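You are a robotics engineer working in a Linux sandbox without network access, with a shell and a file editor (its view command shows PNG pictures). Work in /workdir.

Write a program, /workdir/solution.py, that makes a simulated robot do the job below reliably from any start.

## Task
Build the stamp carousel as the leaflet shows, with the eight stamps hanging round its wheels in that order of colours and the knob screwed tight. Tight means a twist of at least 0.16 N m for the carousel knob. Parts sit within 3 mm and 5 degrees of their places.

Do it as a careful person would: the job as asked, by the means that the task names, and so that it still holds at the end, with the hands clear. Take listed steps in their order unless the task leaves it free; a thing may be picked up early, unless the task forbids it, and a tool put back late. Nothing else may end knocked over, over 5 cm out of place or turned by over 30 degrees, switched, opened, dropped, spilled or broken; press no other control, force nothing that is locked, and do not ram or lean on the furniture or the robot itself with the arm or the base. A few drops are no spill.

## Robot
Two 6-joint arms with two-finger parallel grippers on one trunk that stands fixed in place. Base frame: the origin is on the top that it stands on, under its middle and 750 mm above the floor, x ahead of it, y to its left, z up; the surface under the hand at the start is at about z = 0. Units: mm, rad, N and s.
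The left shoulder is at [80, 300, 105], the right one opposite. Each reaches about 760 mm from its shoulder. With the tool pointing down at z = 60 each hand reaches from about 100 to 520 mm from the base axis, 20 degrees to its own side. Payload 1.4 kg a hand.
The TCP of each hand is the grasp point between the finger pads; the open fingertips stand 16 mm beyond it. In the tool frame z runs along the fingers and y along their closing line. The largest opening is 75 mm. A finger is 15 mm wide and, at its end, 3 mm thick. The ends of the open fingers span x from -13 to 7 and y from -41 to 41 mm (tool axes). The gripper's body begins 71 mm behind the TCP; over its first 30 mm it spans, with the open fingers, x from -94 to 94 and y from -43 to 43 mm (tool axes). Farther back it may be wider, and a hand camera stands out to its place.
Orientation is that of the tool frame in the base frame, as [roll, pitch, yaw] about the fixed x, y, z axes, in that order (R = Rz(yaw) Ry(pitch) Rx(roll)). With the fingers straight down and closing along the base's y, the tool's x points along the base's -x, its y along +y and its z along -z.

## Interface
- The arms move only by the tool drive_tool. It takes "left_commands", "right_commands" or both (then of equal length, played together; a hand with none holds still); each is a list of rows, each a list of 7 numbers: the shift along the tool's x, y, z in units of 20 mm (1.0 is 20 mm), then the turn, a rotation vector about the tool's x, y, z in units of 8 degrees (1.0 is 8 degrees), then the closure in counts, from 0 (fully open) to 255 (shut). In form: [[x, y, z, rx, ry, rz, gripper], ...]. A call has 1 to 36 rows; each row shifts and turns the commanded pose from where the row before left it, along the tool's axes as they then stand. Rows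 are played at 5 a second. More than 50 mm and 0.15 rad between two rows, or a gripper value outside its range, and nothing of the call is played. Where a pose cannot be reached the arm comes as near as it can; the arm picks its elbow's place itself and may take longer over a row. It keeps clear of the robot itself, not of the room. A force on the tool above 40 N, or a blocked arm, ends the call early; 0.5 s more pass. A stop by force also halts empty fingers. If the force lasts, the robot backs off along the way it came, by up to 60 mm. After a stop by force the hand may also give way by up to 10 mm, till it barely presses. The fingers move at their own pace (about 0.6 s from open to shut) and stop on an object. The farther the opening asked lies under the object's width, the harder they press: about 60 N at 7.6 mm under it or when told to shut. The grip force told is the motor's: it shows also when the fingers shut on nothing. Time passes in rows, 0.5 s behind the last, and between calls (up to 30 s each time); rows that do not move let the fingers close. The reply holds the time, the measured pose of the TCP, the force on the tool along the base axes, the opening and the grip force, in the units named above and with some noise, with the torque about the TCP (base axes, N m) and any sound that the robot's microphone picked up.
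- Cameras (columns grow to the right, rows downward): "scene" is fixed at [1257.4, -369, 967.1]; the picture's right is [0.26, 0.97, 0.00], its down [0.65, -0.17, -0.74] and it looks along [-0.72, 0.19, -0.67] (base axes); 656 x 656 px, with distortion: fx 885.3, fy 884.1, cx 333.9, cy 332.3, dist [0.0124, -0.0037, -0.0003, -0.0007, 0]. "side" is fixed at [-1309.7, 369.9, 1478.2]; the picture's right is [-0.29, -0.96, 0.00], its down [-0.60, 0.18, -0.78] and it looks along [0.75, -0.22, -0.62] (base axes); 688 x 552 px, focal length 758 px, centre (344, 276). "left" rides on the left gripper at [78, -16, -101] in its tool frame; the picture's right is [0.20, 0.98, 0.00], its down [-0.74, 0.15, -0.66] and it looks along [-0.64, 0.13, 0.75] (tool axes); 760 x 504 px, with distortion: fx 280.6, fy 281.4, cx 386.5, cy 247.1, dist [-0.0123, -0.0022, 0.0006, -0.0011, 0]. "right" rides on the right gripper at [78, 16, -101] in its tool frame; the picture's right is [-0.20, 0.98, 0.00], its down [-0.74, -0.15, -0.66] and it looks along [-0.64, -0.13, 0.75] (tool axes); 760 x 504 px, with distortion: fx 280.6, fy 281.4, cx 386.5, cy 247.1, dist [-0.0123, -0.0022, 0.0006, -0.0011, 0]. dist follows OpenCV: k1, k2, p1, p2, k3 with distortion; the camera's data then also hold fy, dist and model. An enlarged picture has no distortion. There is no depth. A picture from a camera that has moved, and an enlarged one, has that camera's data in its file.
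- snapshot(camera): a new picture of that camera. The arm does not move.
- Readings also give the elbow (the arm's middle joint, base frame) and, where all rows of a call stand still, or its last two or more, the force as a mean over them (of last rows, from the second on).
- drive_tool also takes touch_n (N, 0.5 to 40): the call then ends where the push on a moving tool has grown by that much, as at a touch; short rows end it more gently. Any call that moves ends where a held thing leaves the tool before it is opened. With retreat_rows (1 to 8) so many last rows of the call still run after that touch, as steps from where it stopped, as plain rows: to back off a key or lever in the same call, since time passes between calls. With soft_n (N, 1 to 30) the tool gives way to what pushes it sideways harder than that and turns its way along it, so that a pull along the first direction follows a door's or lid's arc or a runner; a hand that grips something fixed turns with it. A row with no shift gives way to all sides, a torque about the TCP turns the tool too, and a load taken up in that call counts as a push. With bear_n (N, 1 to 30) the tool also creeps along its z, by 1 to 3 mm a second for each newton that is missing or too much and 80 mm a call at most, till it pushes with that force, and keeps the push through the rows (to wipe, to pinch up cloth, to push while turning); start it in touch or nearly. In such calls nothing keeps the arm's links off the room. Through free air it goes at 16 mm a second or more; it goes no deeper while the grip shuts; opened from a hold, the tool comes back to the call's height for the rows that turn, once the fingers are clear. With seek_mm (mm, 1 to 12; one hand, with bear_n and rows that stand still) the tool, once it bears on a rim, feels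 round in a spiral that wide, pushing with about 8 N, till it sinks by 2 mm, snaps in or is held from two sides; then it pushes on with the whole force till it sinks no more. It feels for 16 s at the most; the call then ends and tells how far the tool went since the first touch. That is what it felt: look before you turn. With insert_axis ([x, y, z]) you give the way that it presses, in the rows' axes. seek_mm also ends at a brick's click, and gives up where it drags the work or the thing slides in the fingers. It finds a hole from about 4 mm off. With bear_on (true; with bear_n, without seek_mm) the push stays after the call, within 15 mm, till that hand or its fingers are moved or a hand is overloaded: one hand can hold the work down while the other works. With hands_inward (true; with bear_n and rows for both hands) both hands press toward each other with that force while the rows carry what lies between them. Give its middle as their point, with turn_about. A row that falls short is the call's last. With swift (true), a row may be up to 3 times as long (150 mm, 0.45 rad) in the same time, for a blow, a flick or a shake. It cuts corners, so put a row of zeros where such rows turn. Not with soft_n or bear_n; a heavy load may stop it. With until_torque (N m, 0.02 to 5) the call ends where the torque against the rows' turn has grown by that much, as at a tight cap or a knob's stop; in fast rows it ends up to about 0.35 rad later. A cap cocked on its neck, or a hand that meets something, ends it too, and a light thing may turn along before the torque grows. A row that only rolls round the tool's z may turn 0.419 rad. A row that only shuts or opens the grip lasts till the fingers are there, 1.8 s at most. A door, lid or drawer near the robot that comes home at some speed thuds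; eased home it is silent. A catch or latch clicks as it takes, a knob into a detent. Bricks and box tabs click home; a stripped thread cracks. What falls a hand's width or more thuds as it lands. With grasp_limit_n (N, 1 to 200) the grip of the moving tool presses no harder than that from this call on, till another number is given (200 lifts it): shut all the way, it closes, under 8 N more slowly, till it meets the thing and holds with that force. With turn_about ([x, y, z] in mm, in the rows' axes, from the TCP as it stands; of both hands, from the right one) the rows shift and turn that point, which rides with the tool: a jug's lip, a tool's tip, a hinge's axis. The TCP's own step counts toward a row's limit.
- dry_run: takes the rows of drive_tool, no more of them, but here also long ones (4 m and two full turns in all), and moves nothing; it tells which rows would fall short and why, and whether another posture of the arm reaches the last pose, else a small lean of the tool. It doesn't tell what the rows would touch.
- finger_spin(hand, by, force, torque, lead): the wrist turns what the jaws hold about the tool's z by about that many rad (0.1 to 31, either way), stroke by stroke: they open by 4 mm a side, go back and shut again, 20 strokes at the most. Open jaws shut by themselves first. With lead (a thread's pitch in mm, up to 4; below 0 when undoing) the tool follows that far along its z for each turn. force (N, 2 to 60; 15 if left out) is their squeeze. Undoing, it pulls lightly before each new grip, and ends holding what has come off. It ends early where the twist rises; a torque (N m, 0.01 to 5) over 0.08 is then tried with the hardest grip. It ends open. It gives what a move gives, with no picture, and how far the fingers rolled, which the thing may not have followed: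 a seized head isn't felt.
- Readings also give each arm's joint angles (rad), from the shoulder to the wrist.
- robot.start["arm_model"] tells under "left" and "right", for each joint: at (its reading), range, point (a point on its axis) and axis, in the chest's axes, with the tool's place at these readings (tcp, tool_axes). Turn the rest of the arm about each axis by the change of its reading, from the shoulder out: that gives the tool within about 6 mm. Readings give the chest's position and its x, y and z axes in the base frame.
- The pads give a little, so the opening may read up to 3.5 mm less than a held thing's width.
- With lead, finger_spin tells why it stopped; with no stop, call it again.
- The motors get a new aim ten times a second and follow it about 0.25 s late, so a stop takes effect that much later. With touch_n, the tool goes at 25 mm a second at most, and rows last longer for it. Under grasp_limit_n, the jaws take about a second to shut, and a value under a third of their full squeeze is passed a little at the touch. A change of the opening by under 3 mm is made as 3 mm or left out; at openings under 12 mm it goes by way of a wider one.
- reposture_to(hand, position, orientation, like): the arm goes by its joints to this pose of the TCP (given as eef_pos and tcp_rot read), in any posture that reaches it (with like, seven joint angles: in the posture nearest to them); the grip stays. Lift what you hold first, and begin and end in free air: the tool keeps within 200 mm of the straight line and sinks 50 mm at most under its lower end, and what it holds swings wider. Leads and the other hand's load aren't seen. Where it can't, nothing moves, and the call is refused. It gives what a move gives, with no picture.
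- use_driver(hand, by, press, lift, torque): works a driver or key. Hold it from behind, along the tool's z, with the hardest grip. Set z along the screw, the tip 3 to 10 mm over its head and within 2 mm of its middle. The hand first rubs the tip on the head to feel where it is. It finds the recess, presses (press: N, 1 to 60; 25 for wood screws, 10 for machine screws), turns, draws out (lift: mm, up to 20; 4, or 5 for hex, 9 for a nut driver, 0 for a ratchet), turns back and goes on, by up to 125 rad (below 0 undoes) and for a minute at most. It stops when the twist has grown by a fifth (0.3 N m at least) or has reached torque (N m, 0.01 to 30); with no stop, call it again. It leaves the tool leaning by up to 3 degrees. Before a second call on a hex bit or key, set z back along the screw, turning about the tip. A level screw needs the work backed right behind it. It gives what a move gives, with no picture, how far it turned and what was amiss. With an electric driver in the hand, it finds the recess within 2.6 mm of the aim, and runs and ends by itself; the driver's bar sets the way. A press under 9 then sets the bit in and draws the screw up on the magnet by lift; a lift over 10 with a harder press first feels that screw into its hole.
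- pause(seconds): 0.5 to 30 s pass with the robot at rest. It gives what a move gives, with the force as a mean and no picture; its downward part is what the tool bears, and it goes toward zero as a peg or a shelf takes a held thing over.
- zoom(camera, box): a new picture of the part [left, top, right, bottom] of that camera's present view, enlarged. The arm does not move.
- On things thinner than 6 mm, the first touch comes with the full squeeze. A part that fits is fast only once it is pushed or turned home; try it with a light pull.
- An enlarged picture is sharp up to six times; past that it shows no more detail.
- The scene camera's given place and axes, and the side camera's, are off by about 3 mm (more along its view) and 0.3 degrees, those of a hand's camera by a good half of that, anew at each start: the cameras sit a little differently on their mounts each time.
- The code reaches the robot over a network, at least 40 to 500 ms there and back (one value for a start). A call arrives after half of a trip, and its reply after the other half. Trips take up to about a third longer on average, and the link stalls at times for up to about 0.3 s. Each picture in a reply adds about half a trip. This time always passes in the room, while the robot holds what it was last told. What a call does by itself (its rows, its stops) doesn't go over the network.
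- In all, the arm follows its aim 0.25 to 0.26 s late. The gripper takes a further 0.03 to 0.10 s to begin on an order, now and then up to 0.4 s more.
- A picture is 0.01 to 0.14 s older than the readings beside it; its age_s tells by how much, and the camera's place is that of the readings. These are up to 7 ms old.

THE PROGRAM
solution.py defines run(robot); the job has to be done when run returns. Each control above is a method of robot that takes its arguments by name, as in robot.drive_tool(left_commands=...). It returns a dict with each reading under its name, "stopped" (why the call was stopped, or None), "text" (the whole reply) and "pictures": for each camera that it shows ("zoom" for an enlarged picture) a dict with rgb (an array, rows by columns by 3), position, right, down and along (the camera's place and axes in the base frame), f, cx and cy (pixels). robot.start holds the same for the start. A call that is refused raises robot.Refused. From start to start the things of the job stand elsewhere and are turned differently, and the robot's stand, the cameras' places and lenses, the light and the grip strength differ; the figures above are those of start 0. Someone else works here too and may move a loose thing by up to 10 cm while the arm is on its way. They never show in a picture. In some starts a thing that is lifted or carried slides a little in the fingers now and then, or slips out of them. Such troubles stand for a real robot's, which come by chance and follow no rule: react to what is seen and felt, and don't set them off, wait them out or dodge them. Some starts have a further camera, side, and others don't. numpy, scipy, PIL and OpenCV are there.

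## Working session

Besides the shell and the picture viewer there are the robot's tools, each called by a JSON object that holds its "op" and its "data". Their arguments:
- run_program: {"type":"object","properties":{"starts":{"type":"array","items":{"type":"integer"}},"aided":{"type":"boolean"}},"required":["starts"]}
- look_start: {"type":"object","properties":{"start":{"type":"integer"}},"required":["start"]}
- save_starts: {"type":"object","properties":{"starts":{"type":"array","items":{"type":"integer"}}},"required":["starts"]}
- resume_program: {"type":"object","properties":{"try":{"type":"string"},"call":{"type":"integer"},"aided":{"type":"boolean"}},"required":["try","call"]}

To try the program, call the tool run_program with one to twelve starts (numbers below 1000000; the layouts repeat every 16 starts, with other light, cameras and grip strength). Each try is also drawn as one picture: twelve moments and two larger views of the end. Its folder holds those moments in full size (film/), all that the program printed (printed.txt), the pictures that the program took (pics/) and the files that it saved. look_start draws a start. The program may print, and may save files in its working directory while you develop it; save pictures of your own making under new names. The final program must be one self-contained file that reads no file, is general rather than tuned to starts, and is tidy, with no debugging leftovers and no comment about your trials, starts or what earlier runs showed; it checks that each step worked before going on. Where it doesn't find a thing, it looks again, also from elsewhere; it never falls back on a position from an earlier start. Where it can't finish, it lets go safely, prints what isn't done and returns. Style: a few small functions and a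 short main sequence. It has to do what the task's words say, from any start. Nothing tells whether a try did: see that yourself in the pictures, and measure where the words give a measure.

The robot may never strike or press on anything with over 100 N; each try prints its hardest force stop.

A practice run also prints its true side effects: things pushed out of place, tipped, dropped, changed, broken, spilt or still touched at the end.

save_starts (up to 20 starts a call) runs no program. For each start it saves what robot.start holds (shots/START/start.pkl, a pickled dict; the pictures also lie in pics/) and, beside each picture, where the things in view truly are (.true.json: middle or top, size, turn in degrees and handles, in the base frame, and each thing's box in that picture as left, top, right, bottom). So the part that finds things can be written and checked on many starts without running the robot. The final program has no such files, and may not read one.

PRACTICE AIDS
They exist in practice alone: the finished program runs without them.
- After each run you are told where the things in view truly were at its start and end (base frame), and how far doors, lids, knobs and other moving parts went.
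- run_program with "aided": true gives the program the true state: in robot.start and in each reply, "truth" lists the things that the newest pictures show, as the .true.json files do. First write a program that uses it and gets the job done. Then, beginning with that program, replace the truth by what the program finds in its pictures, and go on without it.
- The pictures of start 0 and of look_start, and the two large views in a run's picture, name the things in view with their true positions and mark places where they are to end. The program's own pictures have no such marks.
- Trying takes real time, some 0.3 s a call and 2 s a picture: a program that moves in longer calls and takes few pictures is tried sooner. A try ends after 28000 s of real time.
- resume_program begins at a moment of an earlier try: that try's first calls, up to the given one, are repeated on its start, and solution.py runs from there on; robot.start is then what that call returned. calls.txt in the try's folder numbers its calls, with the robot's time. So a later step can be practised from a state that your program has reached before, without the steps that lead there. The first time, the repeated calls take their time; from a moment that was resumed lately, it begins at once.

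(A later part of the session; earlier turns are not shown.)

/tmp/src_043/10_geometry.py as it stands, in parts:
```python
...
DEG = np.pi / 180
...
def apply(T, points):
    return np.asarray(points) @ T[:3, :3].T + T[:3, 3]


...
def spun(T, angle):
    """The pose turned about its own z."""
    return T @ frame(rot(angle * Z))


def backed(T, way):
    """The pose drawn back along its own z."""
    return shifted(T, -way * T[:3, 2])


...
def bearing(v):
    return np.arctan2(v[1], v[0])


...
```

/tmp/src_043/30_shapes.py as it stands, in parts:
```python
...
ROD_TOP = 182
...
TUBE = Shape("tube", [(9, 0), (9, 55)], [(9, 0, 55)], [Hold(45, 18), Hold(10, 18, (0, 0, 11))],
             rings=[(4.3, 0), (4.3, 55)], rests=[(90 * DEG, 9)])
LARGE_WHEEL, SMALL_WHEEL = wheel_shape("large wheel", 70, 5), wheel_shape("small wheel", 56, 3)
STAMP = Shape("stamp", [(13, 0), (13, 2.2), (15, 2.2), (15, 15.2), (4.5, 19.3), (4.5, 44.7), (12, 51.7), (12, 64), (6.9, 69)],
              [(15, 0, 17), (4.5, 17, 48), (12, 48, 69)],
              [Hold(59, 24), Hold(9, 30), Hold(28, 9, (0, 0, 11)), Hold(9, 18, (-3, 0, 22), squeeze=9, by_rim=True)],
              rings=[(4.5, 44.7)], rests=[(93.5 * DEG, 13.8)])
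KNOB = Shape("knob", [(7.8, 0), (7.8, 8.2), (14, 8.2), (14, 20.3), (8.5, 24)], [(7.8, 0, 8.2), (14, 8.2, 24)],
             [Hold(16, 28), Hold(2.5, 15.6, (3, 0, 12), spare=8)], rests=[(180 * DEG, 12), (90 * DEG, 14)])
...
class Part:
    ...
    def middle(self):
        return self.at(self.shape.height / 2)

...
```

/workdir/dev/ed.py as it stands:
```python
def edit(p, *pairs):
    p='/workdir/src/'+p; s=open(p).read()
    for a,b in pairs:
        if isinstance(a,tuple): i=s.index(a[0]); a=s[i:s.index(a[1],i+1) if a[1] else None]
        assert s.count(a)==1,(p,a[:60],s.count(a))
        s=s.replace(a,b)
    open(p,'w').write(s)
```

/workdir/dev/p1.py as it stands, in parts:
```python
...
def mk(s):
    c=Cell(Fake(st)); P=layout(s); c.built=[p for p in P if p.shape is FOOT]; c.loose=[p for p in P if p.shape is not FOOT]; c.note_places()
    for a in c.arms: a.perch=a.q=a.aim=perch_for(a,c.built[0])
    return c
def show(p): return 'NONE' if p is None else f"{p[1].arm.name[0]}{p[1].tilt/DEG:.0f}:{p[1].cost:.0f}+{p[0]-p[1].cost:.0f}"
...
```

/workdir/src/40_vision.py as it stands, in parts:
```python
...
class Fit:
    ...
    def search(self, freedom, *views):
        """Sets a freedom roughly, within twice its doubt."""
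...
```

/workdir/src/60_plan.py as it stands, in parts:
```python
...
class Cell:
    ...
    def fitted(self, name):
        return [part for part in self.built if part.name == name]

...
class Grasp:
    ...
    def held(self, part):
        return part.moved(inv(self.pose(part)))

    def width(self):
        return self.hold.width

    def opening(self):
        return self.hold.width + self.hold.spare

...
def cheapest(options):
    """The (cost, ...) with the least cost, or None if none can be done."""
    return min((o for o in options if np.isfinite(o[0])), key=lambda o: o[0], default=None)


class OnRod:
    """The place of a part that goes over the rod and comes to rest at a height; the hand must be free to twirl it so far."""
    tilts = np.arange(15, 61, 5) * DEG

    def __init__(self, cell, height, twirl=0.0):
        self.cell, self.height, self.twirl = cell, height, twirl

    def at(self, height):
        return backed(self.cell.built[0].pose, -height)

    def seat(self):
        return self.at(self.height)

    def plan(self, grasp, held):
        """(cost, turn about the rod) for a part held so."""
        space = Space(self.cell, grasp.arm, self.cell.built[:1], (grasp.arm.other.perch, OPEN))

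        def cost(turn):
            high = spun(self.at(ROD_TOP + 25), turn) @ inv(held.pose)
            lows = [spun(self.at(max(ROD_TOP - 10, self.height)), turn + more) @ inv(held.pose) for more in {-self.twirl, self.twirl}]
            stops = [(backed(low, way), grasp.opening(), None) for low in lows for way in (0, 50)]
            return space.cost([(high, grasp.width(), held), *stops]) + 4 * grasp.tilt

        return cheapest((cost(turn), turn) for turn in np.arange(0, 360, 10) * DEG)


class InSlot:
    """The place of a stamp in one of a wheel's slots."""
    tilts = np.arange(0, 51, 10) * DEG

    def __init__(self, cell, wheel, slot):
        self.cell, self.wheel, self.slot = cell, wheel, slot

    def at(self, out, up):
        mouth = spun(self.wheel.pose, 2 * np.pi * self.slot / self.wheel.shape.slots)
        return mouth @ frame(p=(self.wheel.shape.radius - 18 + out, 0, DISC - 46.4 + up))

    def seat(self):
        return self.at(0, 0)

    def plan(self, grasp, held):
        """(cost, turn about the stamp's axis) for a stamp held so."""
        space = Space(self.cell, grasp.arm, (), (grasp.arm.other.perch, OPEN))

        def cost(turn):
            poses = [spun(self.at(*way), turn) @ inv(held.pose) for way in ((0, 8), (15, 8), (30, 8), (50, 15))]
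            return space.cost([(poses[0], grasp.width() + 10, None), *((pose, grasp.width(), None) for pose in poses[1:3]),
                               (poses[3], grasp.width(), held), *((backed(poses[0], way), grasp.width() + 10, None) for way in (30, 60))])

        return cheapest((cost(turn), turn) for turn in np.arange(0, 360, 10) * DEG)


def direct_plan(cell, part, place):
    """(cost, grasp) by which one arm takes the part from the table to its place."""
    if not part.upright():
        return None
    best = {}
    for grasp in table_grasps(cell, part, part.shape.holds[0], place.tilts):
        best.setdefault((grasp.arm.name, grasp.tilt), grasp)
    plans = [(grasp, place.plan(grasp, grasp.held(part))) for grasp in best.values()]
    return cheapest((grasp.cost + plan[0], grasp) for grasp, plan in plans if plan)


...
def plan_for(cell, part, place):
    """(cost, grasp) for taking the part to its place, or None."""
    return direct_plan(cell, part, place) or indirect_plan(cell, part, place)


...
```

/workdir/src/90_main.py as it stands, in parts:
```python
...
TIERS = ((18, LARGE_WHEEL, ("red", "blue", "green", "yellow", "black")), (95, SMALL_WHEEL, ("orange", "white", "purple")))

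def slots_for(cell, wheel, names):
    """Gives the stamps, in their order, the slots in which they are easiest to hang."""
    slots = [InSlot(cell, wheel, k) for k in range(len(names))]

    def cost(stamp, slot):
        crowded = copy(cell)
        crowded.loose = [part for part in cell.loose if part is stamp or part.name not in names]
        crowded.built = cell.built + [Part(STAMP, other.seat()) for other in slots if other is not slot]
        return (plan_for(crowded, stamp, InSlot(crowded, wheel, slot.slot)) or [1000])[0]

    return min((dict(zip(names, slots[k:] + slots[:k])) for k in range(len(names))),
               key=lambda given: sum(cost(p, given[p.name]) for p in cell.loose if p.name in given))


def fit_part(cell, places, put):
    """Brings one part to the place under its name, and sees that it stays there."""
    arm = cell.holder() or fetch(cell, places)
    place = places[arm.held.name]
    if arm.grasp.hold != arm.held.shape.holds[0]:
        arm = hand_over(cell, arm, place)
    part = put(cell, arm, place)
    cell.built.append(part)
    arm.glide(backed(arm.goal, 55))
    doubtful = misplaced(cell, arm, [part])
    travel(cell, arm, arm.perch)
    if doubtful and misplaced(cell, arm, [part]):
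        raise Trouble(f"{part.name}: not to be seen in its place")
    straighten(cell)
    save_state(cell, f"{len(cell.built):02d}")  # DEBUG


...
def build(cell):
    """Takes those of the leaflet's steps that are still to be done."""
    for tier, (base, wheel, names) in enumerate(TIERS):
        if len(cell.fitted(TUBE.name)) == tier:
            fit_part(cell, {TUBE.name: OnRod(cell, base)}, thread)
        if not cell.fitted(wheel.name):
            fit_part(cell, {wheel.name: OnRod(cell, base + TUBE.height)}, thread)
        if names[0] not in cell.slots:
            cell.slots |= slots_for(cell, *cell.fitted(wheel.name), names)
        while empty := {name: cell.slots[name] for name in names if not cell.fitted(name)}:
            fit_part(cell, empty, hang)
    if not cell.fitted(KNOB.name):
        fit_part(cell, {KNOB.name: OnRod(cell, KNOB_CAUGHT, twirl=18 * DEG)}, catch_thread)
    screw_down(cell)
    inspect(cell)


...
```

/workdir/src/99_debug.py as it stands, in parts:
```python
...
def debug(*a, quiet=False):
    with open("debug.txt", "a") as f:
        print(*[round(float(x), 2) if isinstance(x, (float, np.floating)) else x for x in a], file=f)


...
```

View /tmp/m.jpg

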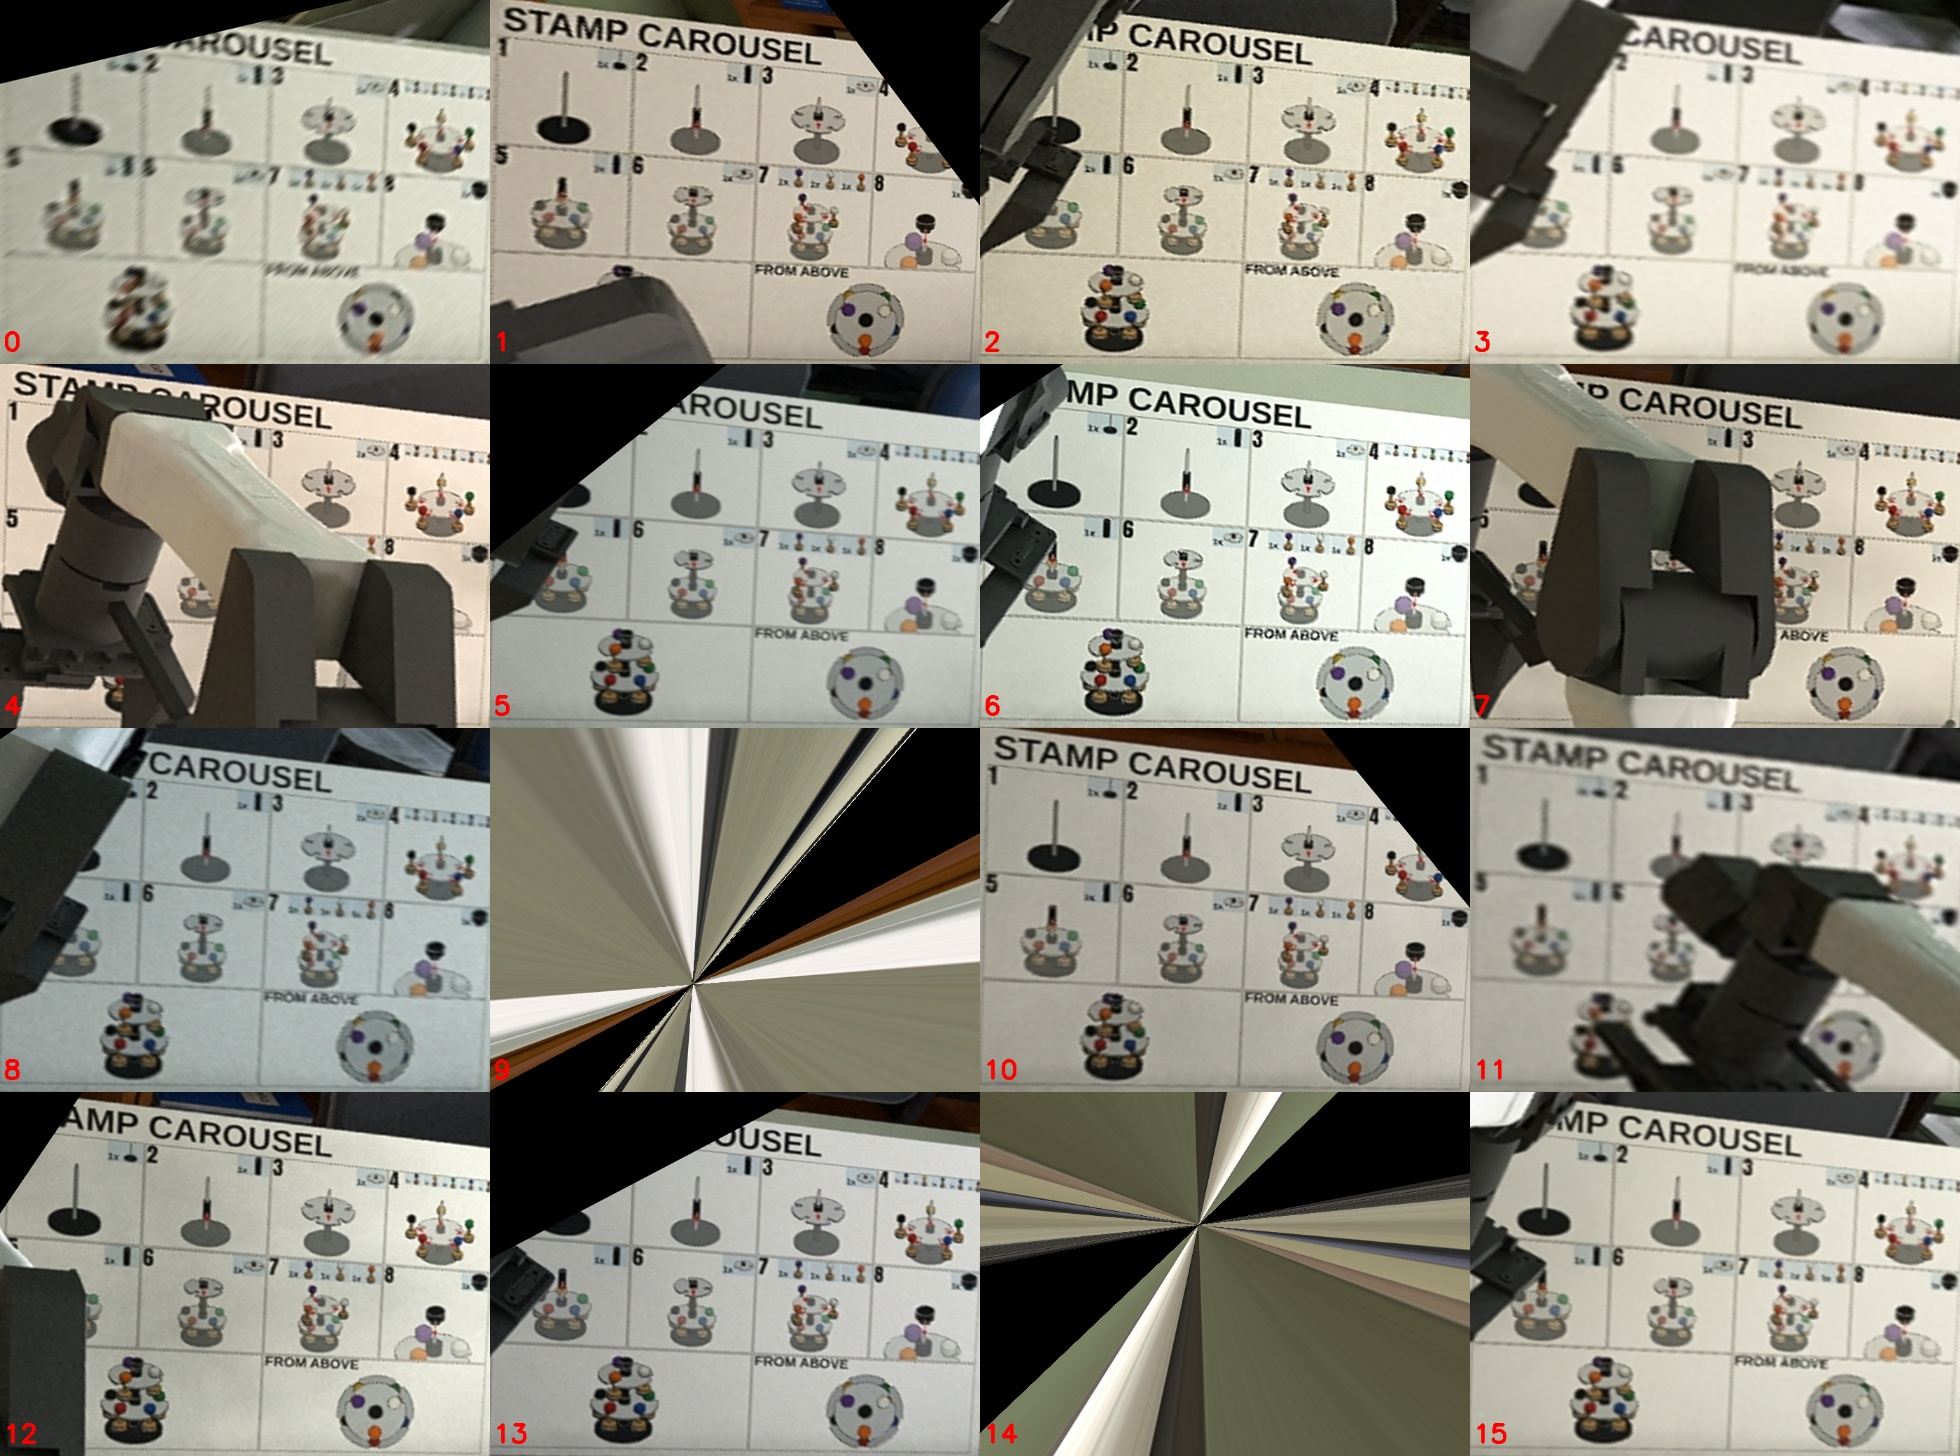

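View /workdir/runs/043_start45/film.png

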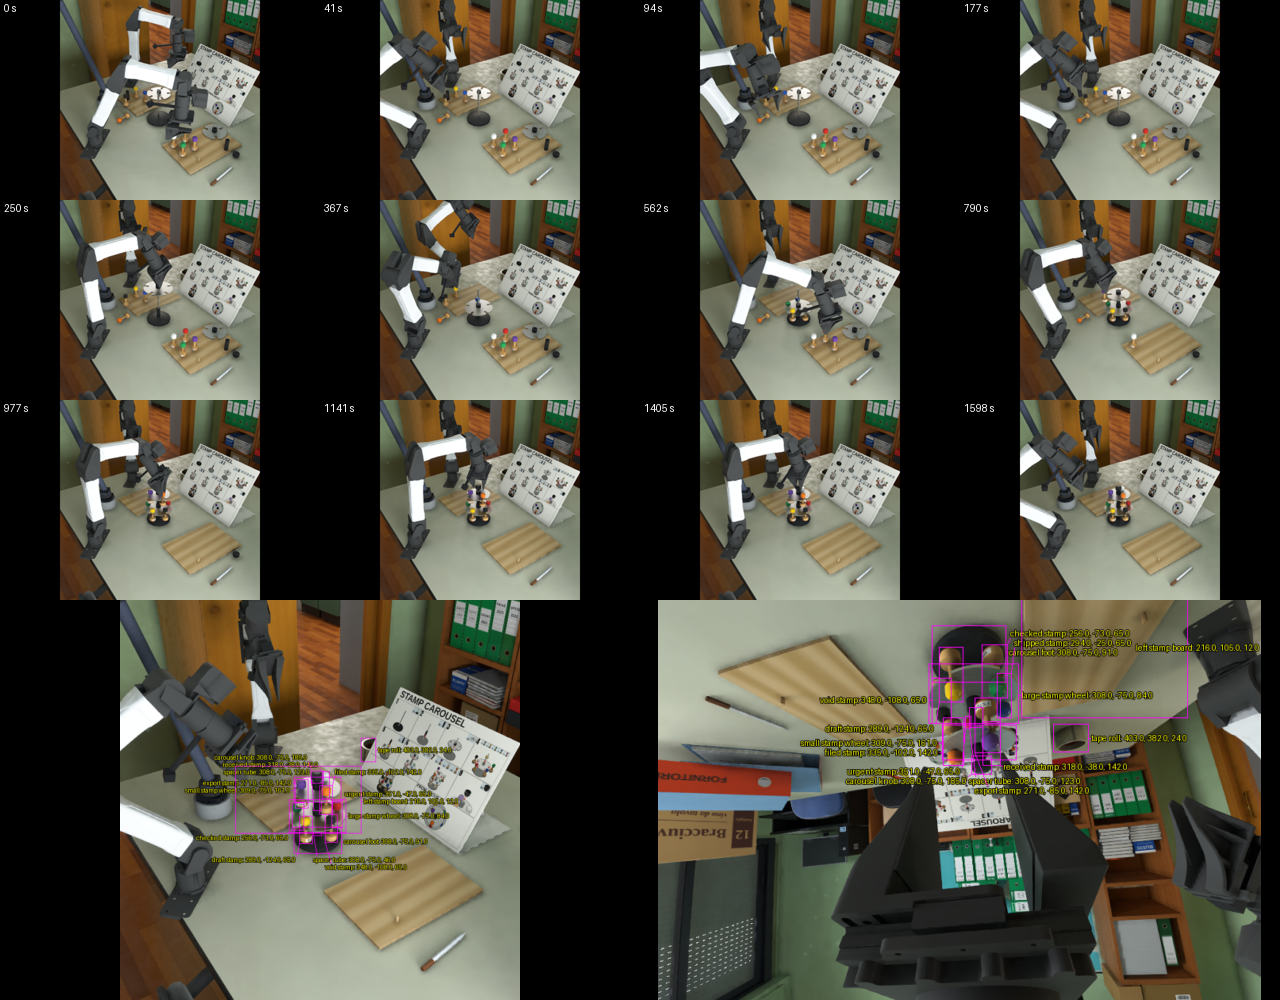

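```bash
cd /workdir; ls runs/043_start45 runs/043_start45/film
```

```text
runs/043_start45:
calls.txt
dbg
debug.txt
film
film.png
pics
printed.txt
solution.py
state_01.pkl
state_02.pkl
state_03.pkl
state_04.pkl
state_05.pkl
state_06.pkl
state_07.pkl
state_08.pkl
state_09.pkl
state_10.pkl
state_11.pkl
state_12.pkl
state_13.pkl
state_14.pkl

runs/043_start45/film:
00_0s.png
01_41s.png
02_94s.png
03_177s.png
04_250s.png
05_367s.png
06_562s.png
07_790s.png
08_977s.png
09_1141s.png
10_1405s.png
11_1598s.png
```

```bash
cd /workdir && for r in runs/040_* runs/043_start{33,37,45}; do echo $r; python3 - $r <<'EOF'
import sys,re
L=S=None; out=[]
for l in open(sys.argv[1]+'/debug.txt'):
    if l.startswith('   truth'):
        if m:=re.search(r'large\[[^\]]*\]t\S*?y(-?\d+)',l): L=m[1]
        if m:=re.search(r'small\[[^\]]*\]t\S*?y(-?\d+)',l): S=m[1]
    if l.startswith('=== state') or l.startswith('knob height'): out.append(f"{l.split()[2][:2] if l[0]=='=' else 'k'}:{L}/{S}")
print('  ',*out)
EOF
done
```

```text
runs/040_start22
   01:None/None 02:None/None 03:-74/None 04:-74/None 05:-75/None 06:-76/None 07:-76/None 08:-76/None 09:-76/None 10:-76/-120 11:-76/-120 12:-76/-122 13:-76/-121 14:-76/-121 k:-76/-121 k:-76/-121 k:-76/-121 k:-76/-121 k:-76/-121 k:-76/-121 k:-76/-122 k:-76/-122 k:-76/-122
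runs/040_start26
   01:None/None 02:None/None 03:-42/None 04:-42/None 05:-42/None 06:-42/None 07:-42/None tr:-42/None 08:-43/None 09:-43/None 10:-43/0 11:-43/0 12:-43/0 13:-43/2 14:-43/2 k:-43/2 k:-43/2 k:-43/2 k:-43/2 k:-43/2 k:-43/2 k:-43/2 k:-43/2
runs/040_start27
   01:None/None 02:None/None 03:-114/None 04:-114/None 05:-114/None 06:-114/None 07:-115/None 08:-113/None 09:-113/None 10:-113/-179 11:-113/180 12:-113/180 13:-113/-179 tr:-113/-179 14:-113/-179 k:-113/-179 k:-113/-180 k:-113/-180 k:-114/-180 k:-114/-180 k:-114/-180 k:-114/-180 k:-114/-180
runs/040_start3
   01:None/None 02:None/None 03:-76/None 04:-77/None 05:-78/None 06:-78/None 07:-77/None 08:-77/None 09:-77/None 10:-77/70 11:-77/73 12:-77/73 tr:-77/73 13:-77/70 14:-77/70 k:-77/70 k:-77/70 k:-77/70 k:-77/70 k:-77/70 k:-77/70 k:-77/70 k:-77/70 k:-77/70
runs/040_start44
   01:None/None 02:None/None 03:-85/None 04:-84/None 05:-84/None 06:-85/None 07:-84/None tr:-84/None 08:-84/None 09:-84/None 10:-84/60 11:-84/60 12:-84/59 tr:-85/46 13:-85/48 14:-85/48 k:-85/48 k:-85/47 k:-85/47 k:-85/47 tr:-85/47 k:-85/47 k:-85/47 k:-85/47 k:-85/47 k:-85/47
runs/043_start33
   01:None/None 02:None/None 03:-96/None 04:-96/None 05:-95/None 06:-95/None 07:-95/None 08:-93/None 09:-93/None tr:-93/None 10:-93/0 11:-93/-2 12:-93/-2 13:-93/-1 14:-93/-1 k:-93/-1 k:-93/-1 k:-93/-1 k:-93/-1 k:-93/-1 k:-93/-1 k:-93/-1 k:-94/-1 k:-94/-1
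runs/043_start37
   01:None/None 02:None/None 03:-77/None 04:-76/None 05:-76/None 06:-75/None 07:-76/None 08:-76/None 09:-76/None 10:-76/-20 11:-76/-21 12:-76/-21 13:-76/-21 14:-76/-21 k:-76/-21 k:-76/-21 k:-76/-21 tr:-76/-21 k:-76/-21 k:-76/-21 k:-76/-20 k:-76/-20 k:-76/-20 k:-76/-21
runs/043_start45
   01:None/None 02:None/None 03:-93/None 04:-92/None 05:-92/None 06:-92/None 07:-92/None 08:-93/None 09:-93/None 10:-93/-74 11:-93/-75 12:-93/-75 13:-93/-75 14:-93/-75 k:-93/-75 k:-93/-75 k:-93/-75 k:-93/-75 k:-93/-75 k:-93/-75 k:-93/-75 k:-93/-75 k:-93/-75
```

```bash
cd /workdir && cp -r src /tmp/src_046 && python3 - <<'EOF'
import sys; sys.path.insert(0,'dev')
from ed import edit
edit('60_plan.py',
(('class OnRod:','    def at(self, height):'),'''class OnRod:
    """The place of a part that goes over the rod and comes to rest at a height."""
    tilts = np.arange(15, 61, 5) * DEG

    def __init__(self, cell, height, twirl=0.0, slot_over=None):
        self.cell, self.height = cell, height
        self.twirl = twirl              # the hand must be free to twirl the part so far
        self.slot_over = slot_over      # a wheel is turned, if it can be, so that a slot lies over this stamp

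'''),
(('''        def cost(turn):
            high = spun''','class InSlot'),'''        def cost(turn):
            high = spun(self.at(ROD_TOP + 25), turn) @ inv(held.pose)
            lows = [spun(self.at(max(ROD_TOP - 10, self.height)), turn + more) @ inv(held.pose)
                    for more in {-self.twirl, self.twirl}]
            stops = [(backed(low, way), grasp.opening(), None) for low in lows for way in (0, 50)]
            return space.cost([(high, grasp.width(), held), *stops]) + 4 * grasp.tilt

        if self.slot_over:
            first = bearing(apply(inv(self.seat()), self.slot_over.middle()))
            turns = first + np.linspace(0, 2 * np.pi, held.shape.slots, endpoint=False)
            if plan := cheapest((cost(turn) - 40, turn) for turn in turns):
                return plan
        return cheapest((cost(turn), turn) for turn in np.arange(0, 360, 10) * DEG)


'''),
('''        best.setdefault((grasp.arm.name, grasp.tilt), grasp)
''','''        best.setdefault((grasp.arm.name, grasp.tilt, grasp.turn if part.shape.slots else 0), grasp)
'''))
edit('90_main.py',
(('def slots_for(','def fit_part('),'''def slots_for(cell, wheel, names, first_over):
    """Gives the stamps, in their order, the slots in which they are easiest to hang; the first best over a stamp."""
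    slots = [InSlot(cell, wheel, k) for k in range(len(names))]

    def cost(stamp, slot):
        crowded = copy(cell)
        crowded.loose = [part for part in cell.loose if part is stamp or part.name not in names]
        crowded.built = cell.built + [Part(STAMP, other.seat()) for other in slots if other is not slot]
        return (plan_for(crowded, stamp, InSlot(crowded, wheel, slot.slot)) or [1000])[0]

    def rating(given):
        aside = first_over and norm((given[names[0]].seat()[:3, 3] - first_over.at(0))[:2]) > 25
        return sum(cost(p, given[p.name]) for p in cell.loose if p.name in given) + (300 if aside else 0)

    return min((dict(zip(names, slots[k:] + slots[:k])) for k in range(len(names))), key=rating)


'''),
('''        if not cell.fitted(wheel.name):
            fit_part(cell, {wheel.name: OnRod(cell, base + TUBE.height)}, thread)
        if names[0] not in cell.slots:
            cell.slots |= slots_for(cell, *cell.fitted(wheel.name), names)
''','''        lead = next(iter(cell.fitted(TIERS[0][2][0])), None) if tier else None
        if not cell.fitted(wheel.name):
            fit_part(cell, {wheel.name: OnRod(cell, base + TUBE.height, slot_over=lead)}, thread)
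        if names[0] not in cell.slots:
            cell.slots |= slots_for(cell, *cell.fitted(wheel.name), names, lead)
'''))
EOF
cd dev; cat > p2.py <<'EOF'
from p1 import *
for s in map(int,sys.argv[1:]):
    c=mk(s); t=time.time(); out=f"{s}"
    for base, wheel, names in ((18, LARGE_WHEEL, ("red", "blue", "green", "yellow", "black")), (95, SMALL_WHEEL, ("orange", "white", "purple")),(172,KNOB,())):
        def do(jobs):
            global out
            t0=time.time()
            plan = cheapest((*plan, part, place) for part, place in jobs if (plan := plan_for(c, part, place)))
            if not plan: out+=' NONE'+str([(p.name,p.middle()[:2].round().tolist()) for p,_ in jobs]); plan=(0,None,*jobs[0])
            else: out+=f" {plan[2].name[:3]}{'' if plan[1].hold==plan[2].shape.holds[0] else '*%d'%plan[1].hold.height}{'!'*plan[1].cramped}:"+show(plan)
            _,g,p,pl=plan; turn=pl.plan(g,g.held(p))[1] if p.shape.slots else 0
            if p.shape.slots: out+=f'({time.time()-t0:.0f}s)'
            c.loose.remove(p); p.pose=spun(pl.seat(),turn); c.built.append(p)
        lead=next(iter(c.fitted('red')),None)
        for shape, height in ((TUBE, base), (wheel, base + 55)) if names else ((KNOB,172),):
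            do([(p, OnRod(c, height, slot_over=lead if shape.slots else None)) for p in c.loose if p.shape is shape])
        if names:
            slots = slots_for(c, c.built[-1], names, lead)
            for _ in names: do([(p, slots[p.name]) for p in c.loose if p.name in slots])
    F=c.built[0].at(0)
    print(out,'| off',round((bearing(c.fitted('red')[0].at(0)-F)-bearing(c.fitted('orange')[0].at(0)-F))/DEG),round(time.time()-t),flush=True)
EOF
(python3 p2.py 0 2 4 6 8 10 12 14 > /tmp/a.txt 2>&1 & python3 p2.py 1 3 5 7 9 11 13 15 > /tmp/b.txt 2>&1; wait); cat /tmp/a.txt /tmp/b.txt
```

```text
Still running in the background as job /tmp/bash_jobs.1000/3049033b42b4 (pid 29819).
```

```bash
cd /workdir && cat /tmp/a.txt | cut -c1-600; echo ----; cat /tmp/b.txt | cut -c1-600; cat /tmp/bash_jobs.1000/3049033b42b4/stderr | tail
```

```text
0 tub:r40:8+8 lar:r40:7+7(5s) red:r30:6+11 blu:r50:6+11 yel:l40:7+11 gre:r20:7+13 bla*28:r105:13+27 tub:l45:9+8 sma:r40:6+-31(1s) ora:r30:6+10 whi:r40:6+11 pur:r40:6+12 kno:r35:7+20 | off 0 121
2 tub:r35:8+7 lar:r35:7+7(5s) red:r30:6+10 bla:l30:6+11 blu:r50:6+11 yel:l50:7+10 gre:r20:7+14 tub*10:r130:16+22 sma:r35:6+-33(1s) ora:r30:6+10 whi:r30:6+11 pur:r30:6+11 kno:r45:25+21 | off 0 94
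4 tub:l40:6+7 lar:l30:7+7(5s) gre:r30:6+10 blu:r50:7+10 red:l30:6+12 yel:l20:7+11 bla:l10:8+10 tub:l35:8+7 sma:l35:6+-32(3s) whi:r40:6+11 pur:l50:7+11 ora:l30:9+11 kno:r40:8+21 | off 0 98
6 tub:r35:6+7 lar:l35:7+8(4s) bla:l30:6+10 red:r40:6+11 blu:r50:6+10 yel:l50:7+11 gre:r50:7+13 tub:r35:6+7 sma:r40:6+-32(1s) ora:r30:6+10 pur:r40:6+11 whi:r40:6+12 kno*2:r-140:6+42 | off 0 90
8 tub:r45:7+8 lar:r35:7+7(6s) yel:r30:6+11 blu:l50:7+10 gre:r50:8+10 red:r20:7+13 bla*28:l90:7+31 tub:r35:6+7 sma:r40:6+-32(1s) ora:r50:6+11 pur:r30:6+11 whi:r50:6+14 kno:r45:24+19 | off 0 120
10 tub:l35:6+7 lar:l30:7+7(4s) red:l50:6+10 gre:r40:7+11 yel:l20:7+12 bla:l20:6+13 blu*9:l-120:17+28 tub:l35:8+7 sma:l35:6+-32(3s) whi:r50:6+10 pur:l50:7+10 ora:l40:7+12 kno:l40:7+20 | off 0 107
12 tub:r30:8+8 lar:l30:7+7(5s) red:r30:6+11 blu:r50:6+11 bla:r50:6+10 yel:l30:7+11 gre*28:r-60:13+35 tub:r50:6+8 sma:r30:6+-32(2s) pur:l50:6+10 ora:r50:6+10 whi:l40:6+11 kno:r35:8+19 | off 0 103
14 tub:r35:7+7 lar:r35:6+7(7s) yel:l50:7+10 blu:l50:6+11 red:r50:7+12 gre:r50:7+11 bla*28:l105:7+27 tub:r50:10+8 sma:r40:6+-32(1s) pur:r30:6+10 whi:r30:6+11 ora*9:r-95:8+28 kno:r35:6+20 | off 0 146
----
1 tub:r35:6+7 lar:r30:6+7(7s) red:r50:7+10 yel:l50:7+11 gre:r50:7+12 blu:r50:10+10 bla*9:r-95:5+26 tub:r45:6+8 sma:r30:6+-33(2s) pur:r50:6+11 ora:r30:6+11 whi:r50:6+15 kno:r40:8+17 | off 0 114
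3 tub:r35:6+7 lar:l35:6+8(6s) blu:l30:6+10 gre:r40:6+11 bla:r50:6+12 red:r20:7+12 yel:r50:10+10 tub:r35:6+7 sma:r40:6+-32(1s) ora:r50:6+10 whi:r30:6+11 pur:r50:7+12 kno:r40:6+20 | off 0 92
5 tub:r35:6+8 lar:l35:7+8(5s) blu:r50:6+10 red:r40:6+11 yel:l50:6+11 bla:l30:7+10 gre:r50:7+13 tub:r35:6+8 sma:r35:6+-32(2s) whi:r40:6+12 pur:r50:12+11 ora*28:r95:5+29 kno:r35:6+18 | off 0 123
7 tub:r40:6+8 lar:l30:7+7(5s) red:r30:6+10 blu:r50:6+11 gre:l50:7+12 yel:l30:7+11 bla*9:l-95:6+27 tub:r50:6+8 sma:r30:6+-33(2s) ora:r50:6+10 pur:l50:7+10 whi:l40:7+11 kno:r35:6+18 | off 0 119
9 tub:l40:7+7 lar:l30:7+7(5s) red:r50:6+10 yel:l30:6+11 gre:l50:6+11 blu:r50:10+11 bla:r50:12+10 tub:l35:9+7 sma:r40:6+-31(2s) pur:l50:6+10 ora:r50:6+10 whi:r50:6+11 kno:r40:6+22 | off 0 124
11 tub:l35:6+7 lar:l30:7+7(5s) blu:l30:6+10 gre:r50:6+10 yel:l20:11+12 bla:l20:9+12 red*28:r90:8+32 tub:l35:7+7 sma:l35:6+-33(3s) pur:l50:6+10 whi:r50:6+11 ora:l50:7+14 kno:l40:7+18 | off 0 121
13 tub:r50:6+8 lar:r30:7+7(6s) bla:r50:6+10 red:r40:6+11 yel:l30:7+11 blu:r50:6+12 gre:r20:7+12 tub:r35:6+7 sma:r40:6+-32(1s) whi:r30:6+10 pur:r30:6+15 ora*28:r95:5+28 kno:r40:12+19 | off 0 113
15 tub:l40:7+8 lar:l35:6+8(6s) red:r40:6+11 yel:l50:6+11 bla:l30:7+10 blu:r50:6+10 gre:r50:7+13 tub:r50:8+8 sma:r40:6+-32(1s) pur:r40:6+11 whi:r40:6+12 ora*9:l-100:6+26 kno:r40:6+18 | off 0 108
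```

```bash
cd /workdir && wc -l src/*.py && cat src/90_main.py && diff -r /tmp/src_046 src
```

```text
    97 src/10_geometry.py
    96 src/20_body.py
   170 src/30_shapes.py
   237 src/40_vision.py
   156 src/45_find.py
   192 src/50_arm.py
    29 src/55_calibrate.py
   319 src/60_plan.py
   243 src/70_see.py
   194 src/80_act.py
   113 src/85_knob.py
   129 src/90_main.py
    78 src/99_debug.py
  2053 total
# ---------------------------------------------------------------- the job

# The leaflet's two tiers: the height at which the tube stands, the wheel, and its stamps counter-clockwise from above.
TIERS = ((18, LARGE_WHEEL, ("red", "blue", "green", "yellow", "black")), (95, SMALL_WHEEL, ("orange", "white", "purple")))


def slots_for(cell, wheel, names, first_over):
    """Gives the stamps, in their order, the slots in which they are easiest to hang; the first best over a stamp."""
    slots = [InSlot(cell, wheel, k) for k in range(len(names))]

    def cost(stamp, slot):
        crowded = copy(cell)
        crowded.loose = [part for part in cell.loose if part is stamp or part.name not in names]
        crowded.built = cell.built + [Part(STAMP, other.seat()) for other in slots if other is not slot]
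        return (plan_for(crowded, stamp, InSlot(crowded, wheel, slot.slot)) or [1000])[0]

    def rating(given):
        aside = first_over and norm((given[names[0]].seat()[:3, 3] - first_over.at(0))[:2]) > 25
        return sum(cost(p, given[p.name]) for p in cell.loose if p.name in given) + (300 if aside else 0)

    return min((dict(zip(names, slots[k:] + slots[:k])) for k in range(len(names))), key=rating)


def fit_part(cell, places, put):
    """Brings one part to the place under its name, and sees that it stays there."""
    arm = cell.holder() or fetch(cell, places)
    place = places[arm.held.name]
    if arm.grasp.hold != arm.held.shape.holds[0]:
        arm = hand_over(cell, arm, place)
    part = put(cell, arm, place)
    cell.built.append(part)
    arm.glide(backed(arm.goal, 55))
    doubtful = misplaced(cell, arm, [part])
    travel(cell, arm, arm.perch)
    if doubtful and misplaced(cell, arm, [part]):
        raise Trouble(f"{part.name}: not to be seen in its place")
    straighten(cell)
    save_state(cell, f"{len(cell.built):02d}")  # DEBUG


def inspect(cell):
    """Sees that all the stamps still hang in their slots."""
    doubtful = [part for part in cell.built if part.shape is STAMP]
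    for arm in cell.arms:
        if not (doubtful := misplaced(cell, arm, doubtful)):
            return
    raise Trouble(f"{', '.join(part.name for part in doubtful)}: no longer to be seen in place")


def build(cell):
    """Takes those of the leaflet's steps that are still to be done."""
    for tier, (base, wheel, names) in enumerate(TIERS):
        if len(cell.fitted(TUBE.name)) == tier:
            fit_part(cell, {TUBE.name: OnRod(cell, base)}, thread)
        lead = next(iter(cell.fitted(TIERS[0][2][0])), None) if tier else None
        if not cell.fitted(wheel.name):
            fit_part(cell, {wheel.name: OnRod(cell, base + TUBE.height, slot_over=lead)}, thread)
        if names[0] not in cell.slots:
            cell.slots |= slots_for(cell, *cell.fitted(wheel.name), names, lead)
        while empty := {name: cell.slots[name] for name in names if not cell.fitted(name)}:
            fit_part(cell, empty, hang)
    if not cell.fitted(KNOB.name):
        fit_part(cell, {KNOB.name: OnRod(cell, KNOB_CAUGHT, twirl=18 * DEG)}, catch_thread)
    screw_down(cell)
    inspect(cell)


def withdraw(cell):
    """Takes the arms back to their perches."""
    for arm in sorted(cell.arms, key=lambda arm: -abs(arm.aim - arm.perch).max()):
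        if not arm.held:
            arm.grip(max(arm.opening, 40))
        travel(cell, arm, arm.perch)


def recover(cell, afresh):
    """After trouble: looks again at everything. A held part is kept, unless it has to be taken afresh."""
    withdraw(cell)
    find_carousel(cell)
    if arm := cell.holder():
        if look_at_load(cell, arm, 5) > 0.45 and not afresh:
            return
        put_down(cell, arm)
    doubtful = misplaced(cell, cell.arms[1], cell.built[1:])
    cell.built = [part for part in cell.built if part not in doubtful]
    survey(cell)
    for part in doubtful:
        if sum(p.name == part.name for p in cell.built + cell.loose) < (2 if part.shape is TUBE else 1):
            cell.built.append(part)


def persist(cell):
    """Builds the carousel, and tries again after trouble till one step has failed too often."""
    failures = Counter()
    while True:
        try:
            if failures:
                recover(cell, failures[len(cell.built)] % 2 == 0)
            return build(cell)
        except Trouble as trouble:
            print("Trouble:", trouble)
            debug("TROUBLE", trouble, cell.arms[0].robot.calls)  # DEBUG
            save_state(cell, f"trouble{sum(failures.values())}")  # DEBUG
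            failures[len(cell.built)] += 1
            if failures[len(cell.built)] > 3:
                raise


def give_up(cell, reason):
    """Lets go of what is held, takes the arms away and tells what is not done."""
    missing = Counter([TUBE.name, TUBE.name, LARGE_WHEEL.name, SMALL_WHEEL.name, *COLOURS, KNOB.name])
    missing -= Counter(part.name for part in cell.built)
    print(f"Not done ({reason}). Not fitted: {', '.join(missing.elements()) or 'nothing'}. The knob may not be tight.")
    with suppress(Trouble):
        if cell.holder():
            put_down(cell, cell.holder())
        withdraw(cell)


def run(robot):
    robot = Counted(robot)  # DEBUG
    cell = Cell(robot)
    try:
        survey(cell, get_bearings(cell))
        save_state(cell, "01")  # DEBUG
        persist(cell)
        print("The carousel is built and its knob is tight.")
    except (Trouble, robot.Refused) as reason:
        give_up(cell, reason)
diff -r /tmp/src_046/60_plan.py src/60_plan.py
194c194
<     """The place of a part that goes over the rod and comes to rest at a height; the hand must be free to twirl it so far."""
---
>     """The place of a part that goes over the rod and comes to rest at a height."""
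197,198c197,200
<     def __init__(self, cell, height, twirl=0.0):
<         self.cell, self.height, self.twirl = cell, height, twirl
---
>     def __init__(self, cell, height, twirl=0.0, slot_over=None):
>         self.cell, self.height = cell, height
>         self.twirl = twirl              # the hand must be free to twirl the part so far
>         self.slot_over = slot_over      # a wheel is turned, if it can be, so that a slot lies over this stamp
212c214,215
<             lows = [spun(self.at(max(ROD_TOP - 10, self.height)), turn + more) @ inv(held.pose) for more in {-self.twirl, self.twirl}]
---
>             lows = [spun(self.at(max(ROD_TOP - 10, self.height)), turn + more) @ inv(held.pose)
>                     for more in {-self.twirl, self.twirl}]
215a219,223
>         if self.slot_over:
>             first = bearing(apply(inv(self.seat()), self.slot_over.middle()))
>             turns = first + np.linspace(0, 2 * np.pi, held.shape.slots, endpoint=False)
>             if plan := cheapest((cost(turn) - 40, turn) for turn in turns):
>                 return plan
251c259
<         best.setdefault((grasp.arm.name, grasp.tilt), grasp)
---
>         best.setdefault((grasp.arm.name, grasp.tilt, grasp.turn if part.shape.slots else 0), grasp)
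diff -r /tmp/src_046/90_main.py src/90_main.py
7,8c7,8
< def slots_for(cell, wheel, names):
<     """Gives the stamps, in their order, the slots in which they are easiest to hang."""
---
> def slots_for(cell, wheel, names, first_over):
>     """Gives the stamps, in their order, the slots in which they are easiest to hang; the first best over a stamp."""
17,18c17,21
<     return min((dict(zip(names, slots[k:] + slots[:k])) for k in range(len(names))),
<                key=lambda given: sum(cost(p, given[p.name]) for p in cell.loose if p.name in given))
---
>     def rating(given):
>         aside = first_over and norm((given[names[0]].seat()[:3, 3] - first_over.at(0))[:2]) > 25
>         return sum(cost(p, given[p.name]) for p in cell.loose if p.name in given) + (300 if aside else 0)
> 
>     return min((dict(zip(names, slots[k:] + slots[:k])) for k in range(len(names))), key=rating)
51a55
>         lead = next(iter(cell.fitted(TIERS[0][2][0])), None) if tier else None
53c57
<             fit_part(cell, {wheel.name: OnRod(cell, base + TUBE.height)}, thread)
---
>             fit_part(cell, {wheel.name: OnRod(cell, base + TUBE.height, slot_over=lead)}, thread)
55c59
<             cell.slots |= slots_for(cell, *cell.fitted(wheel.name), names)
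---
>             cell.slots |= slots_for(cell, *cell.fitted(wheel.name), names, lead)
```

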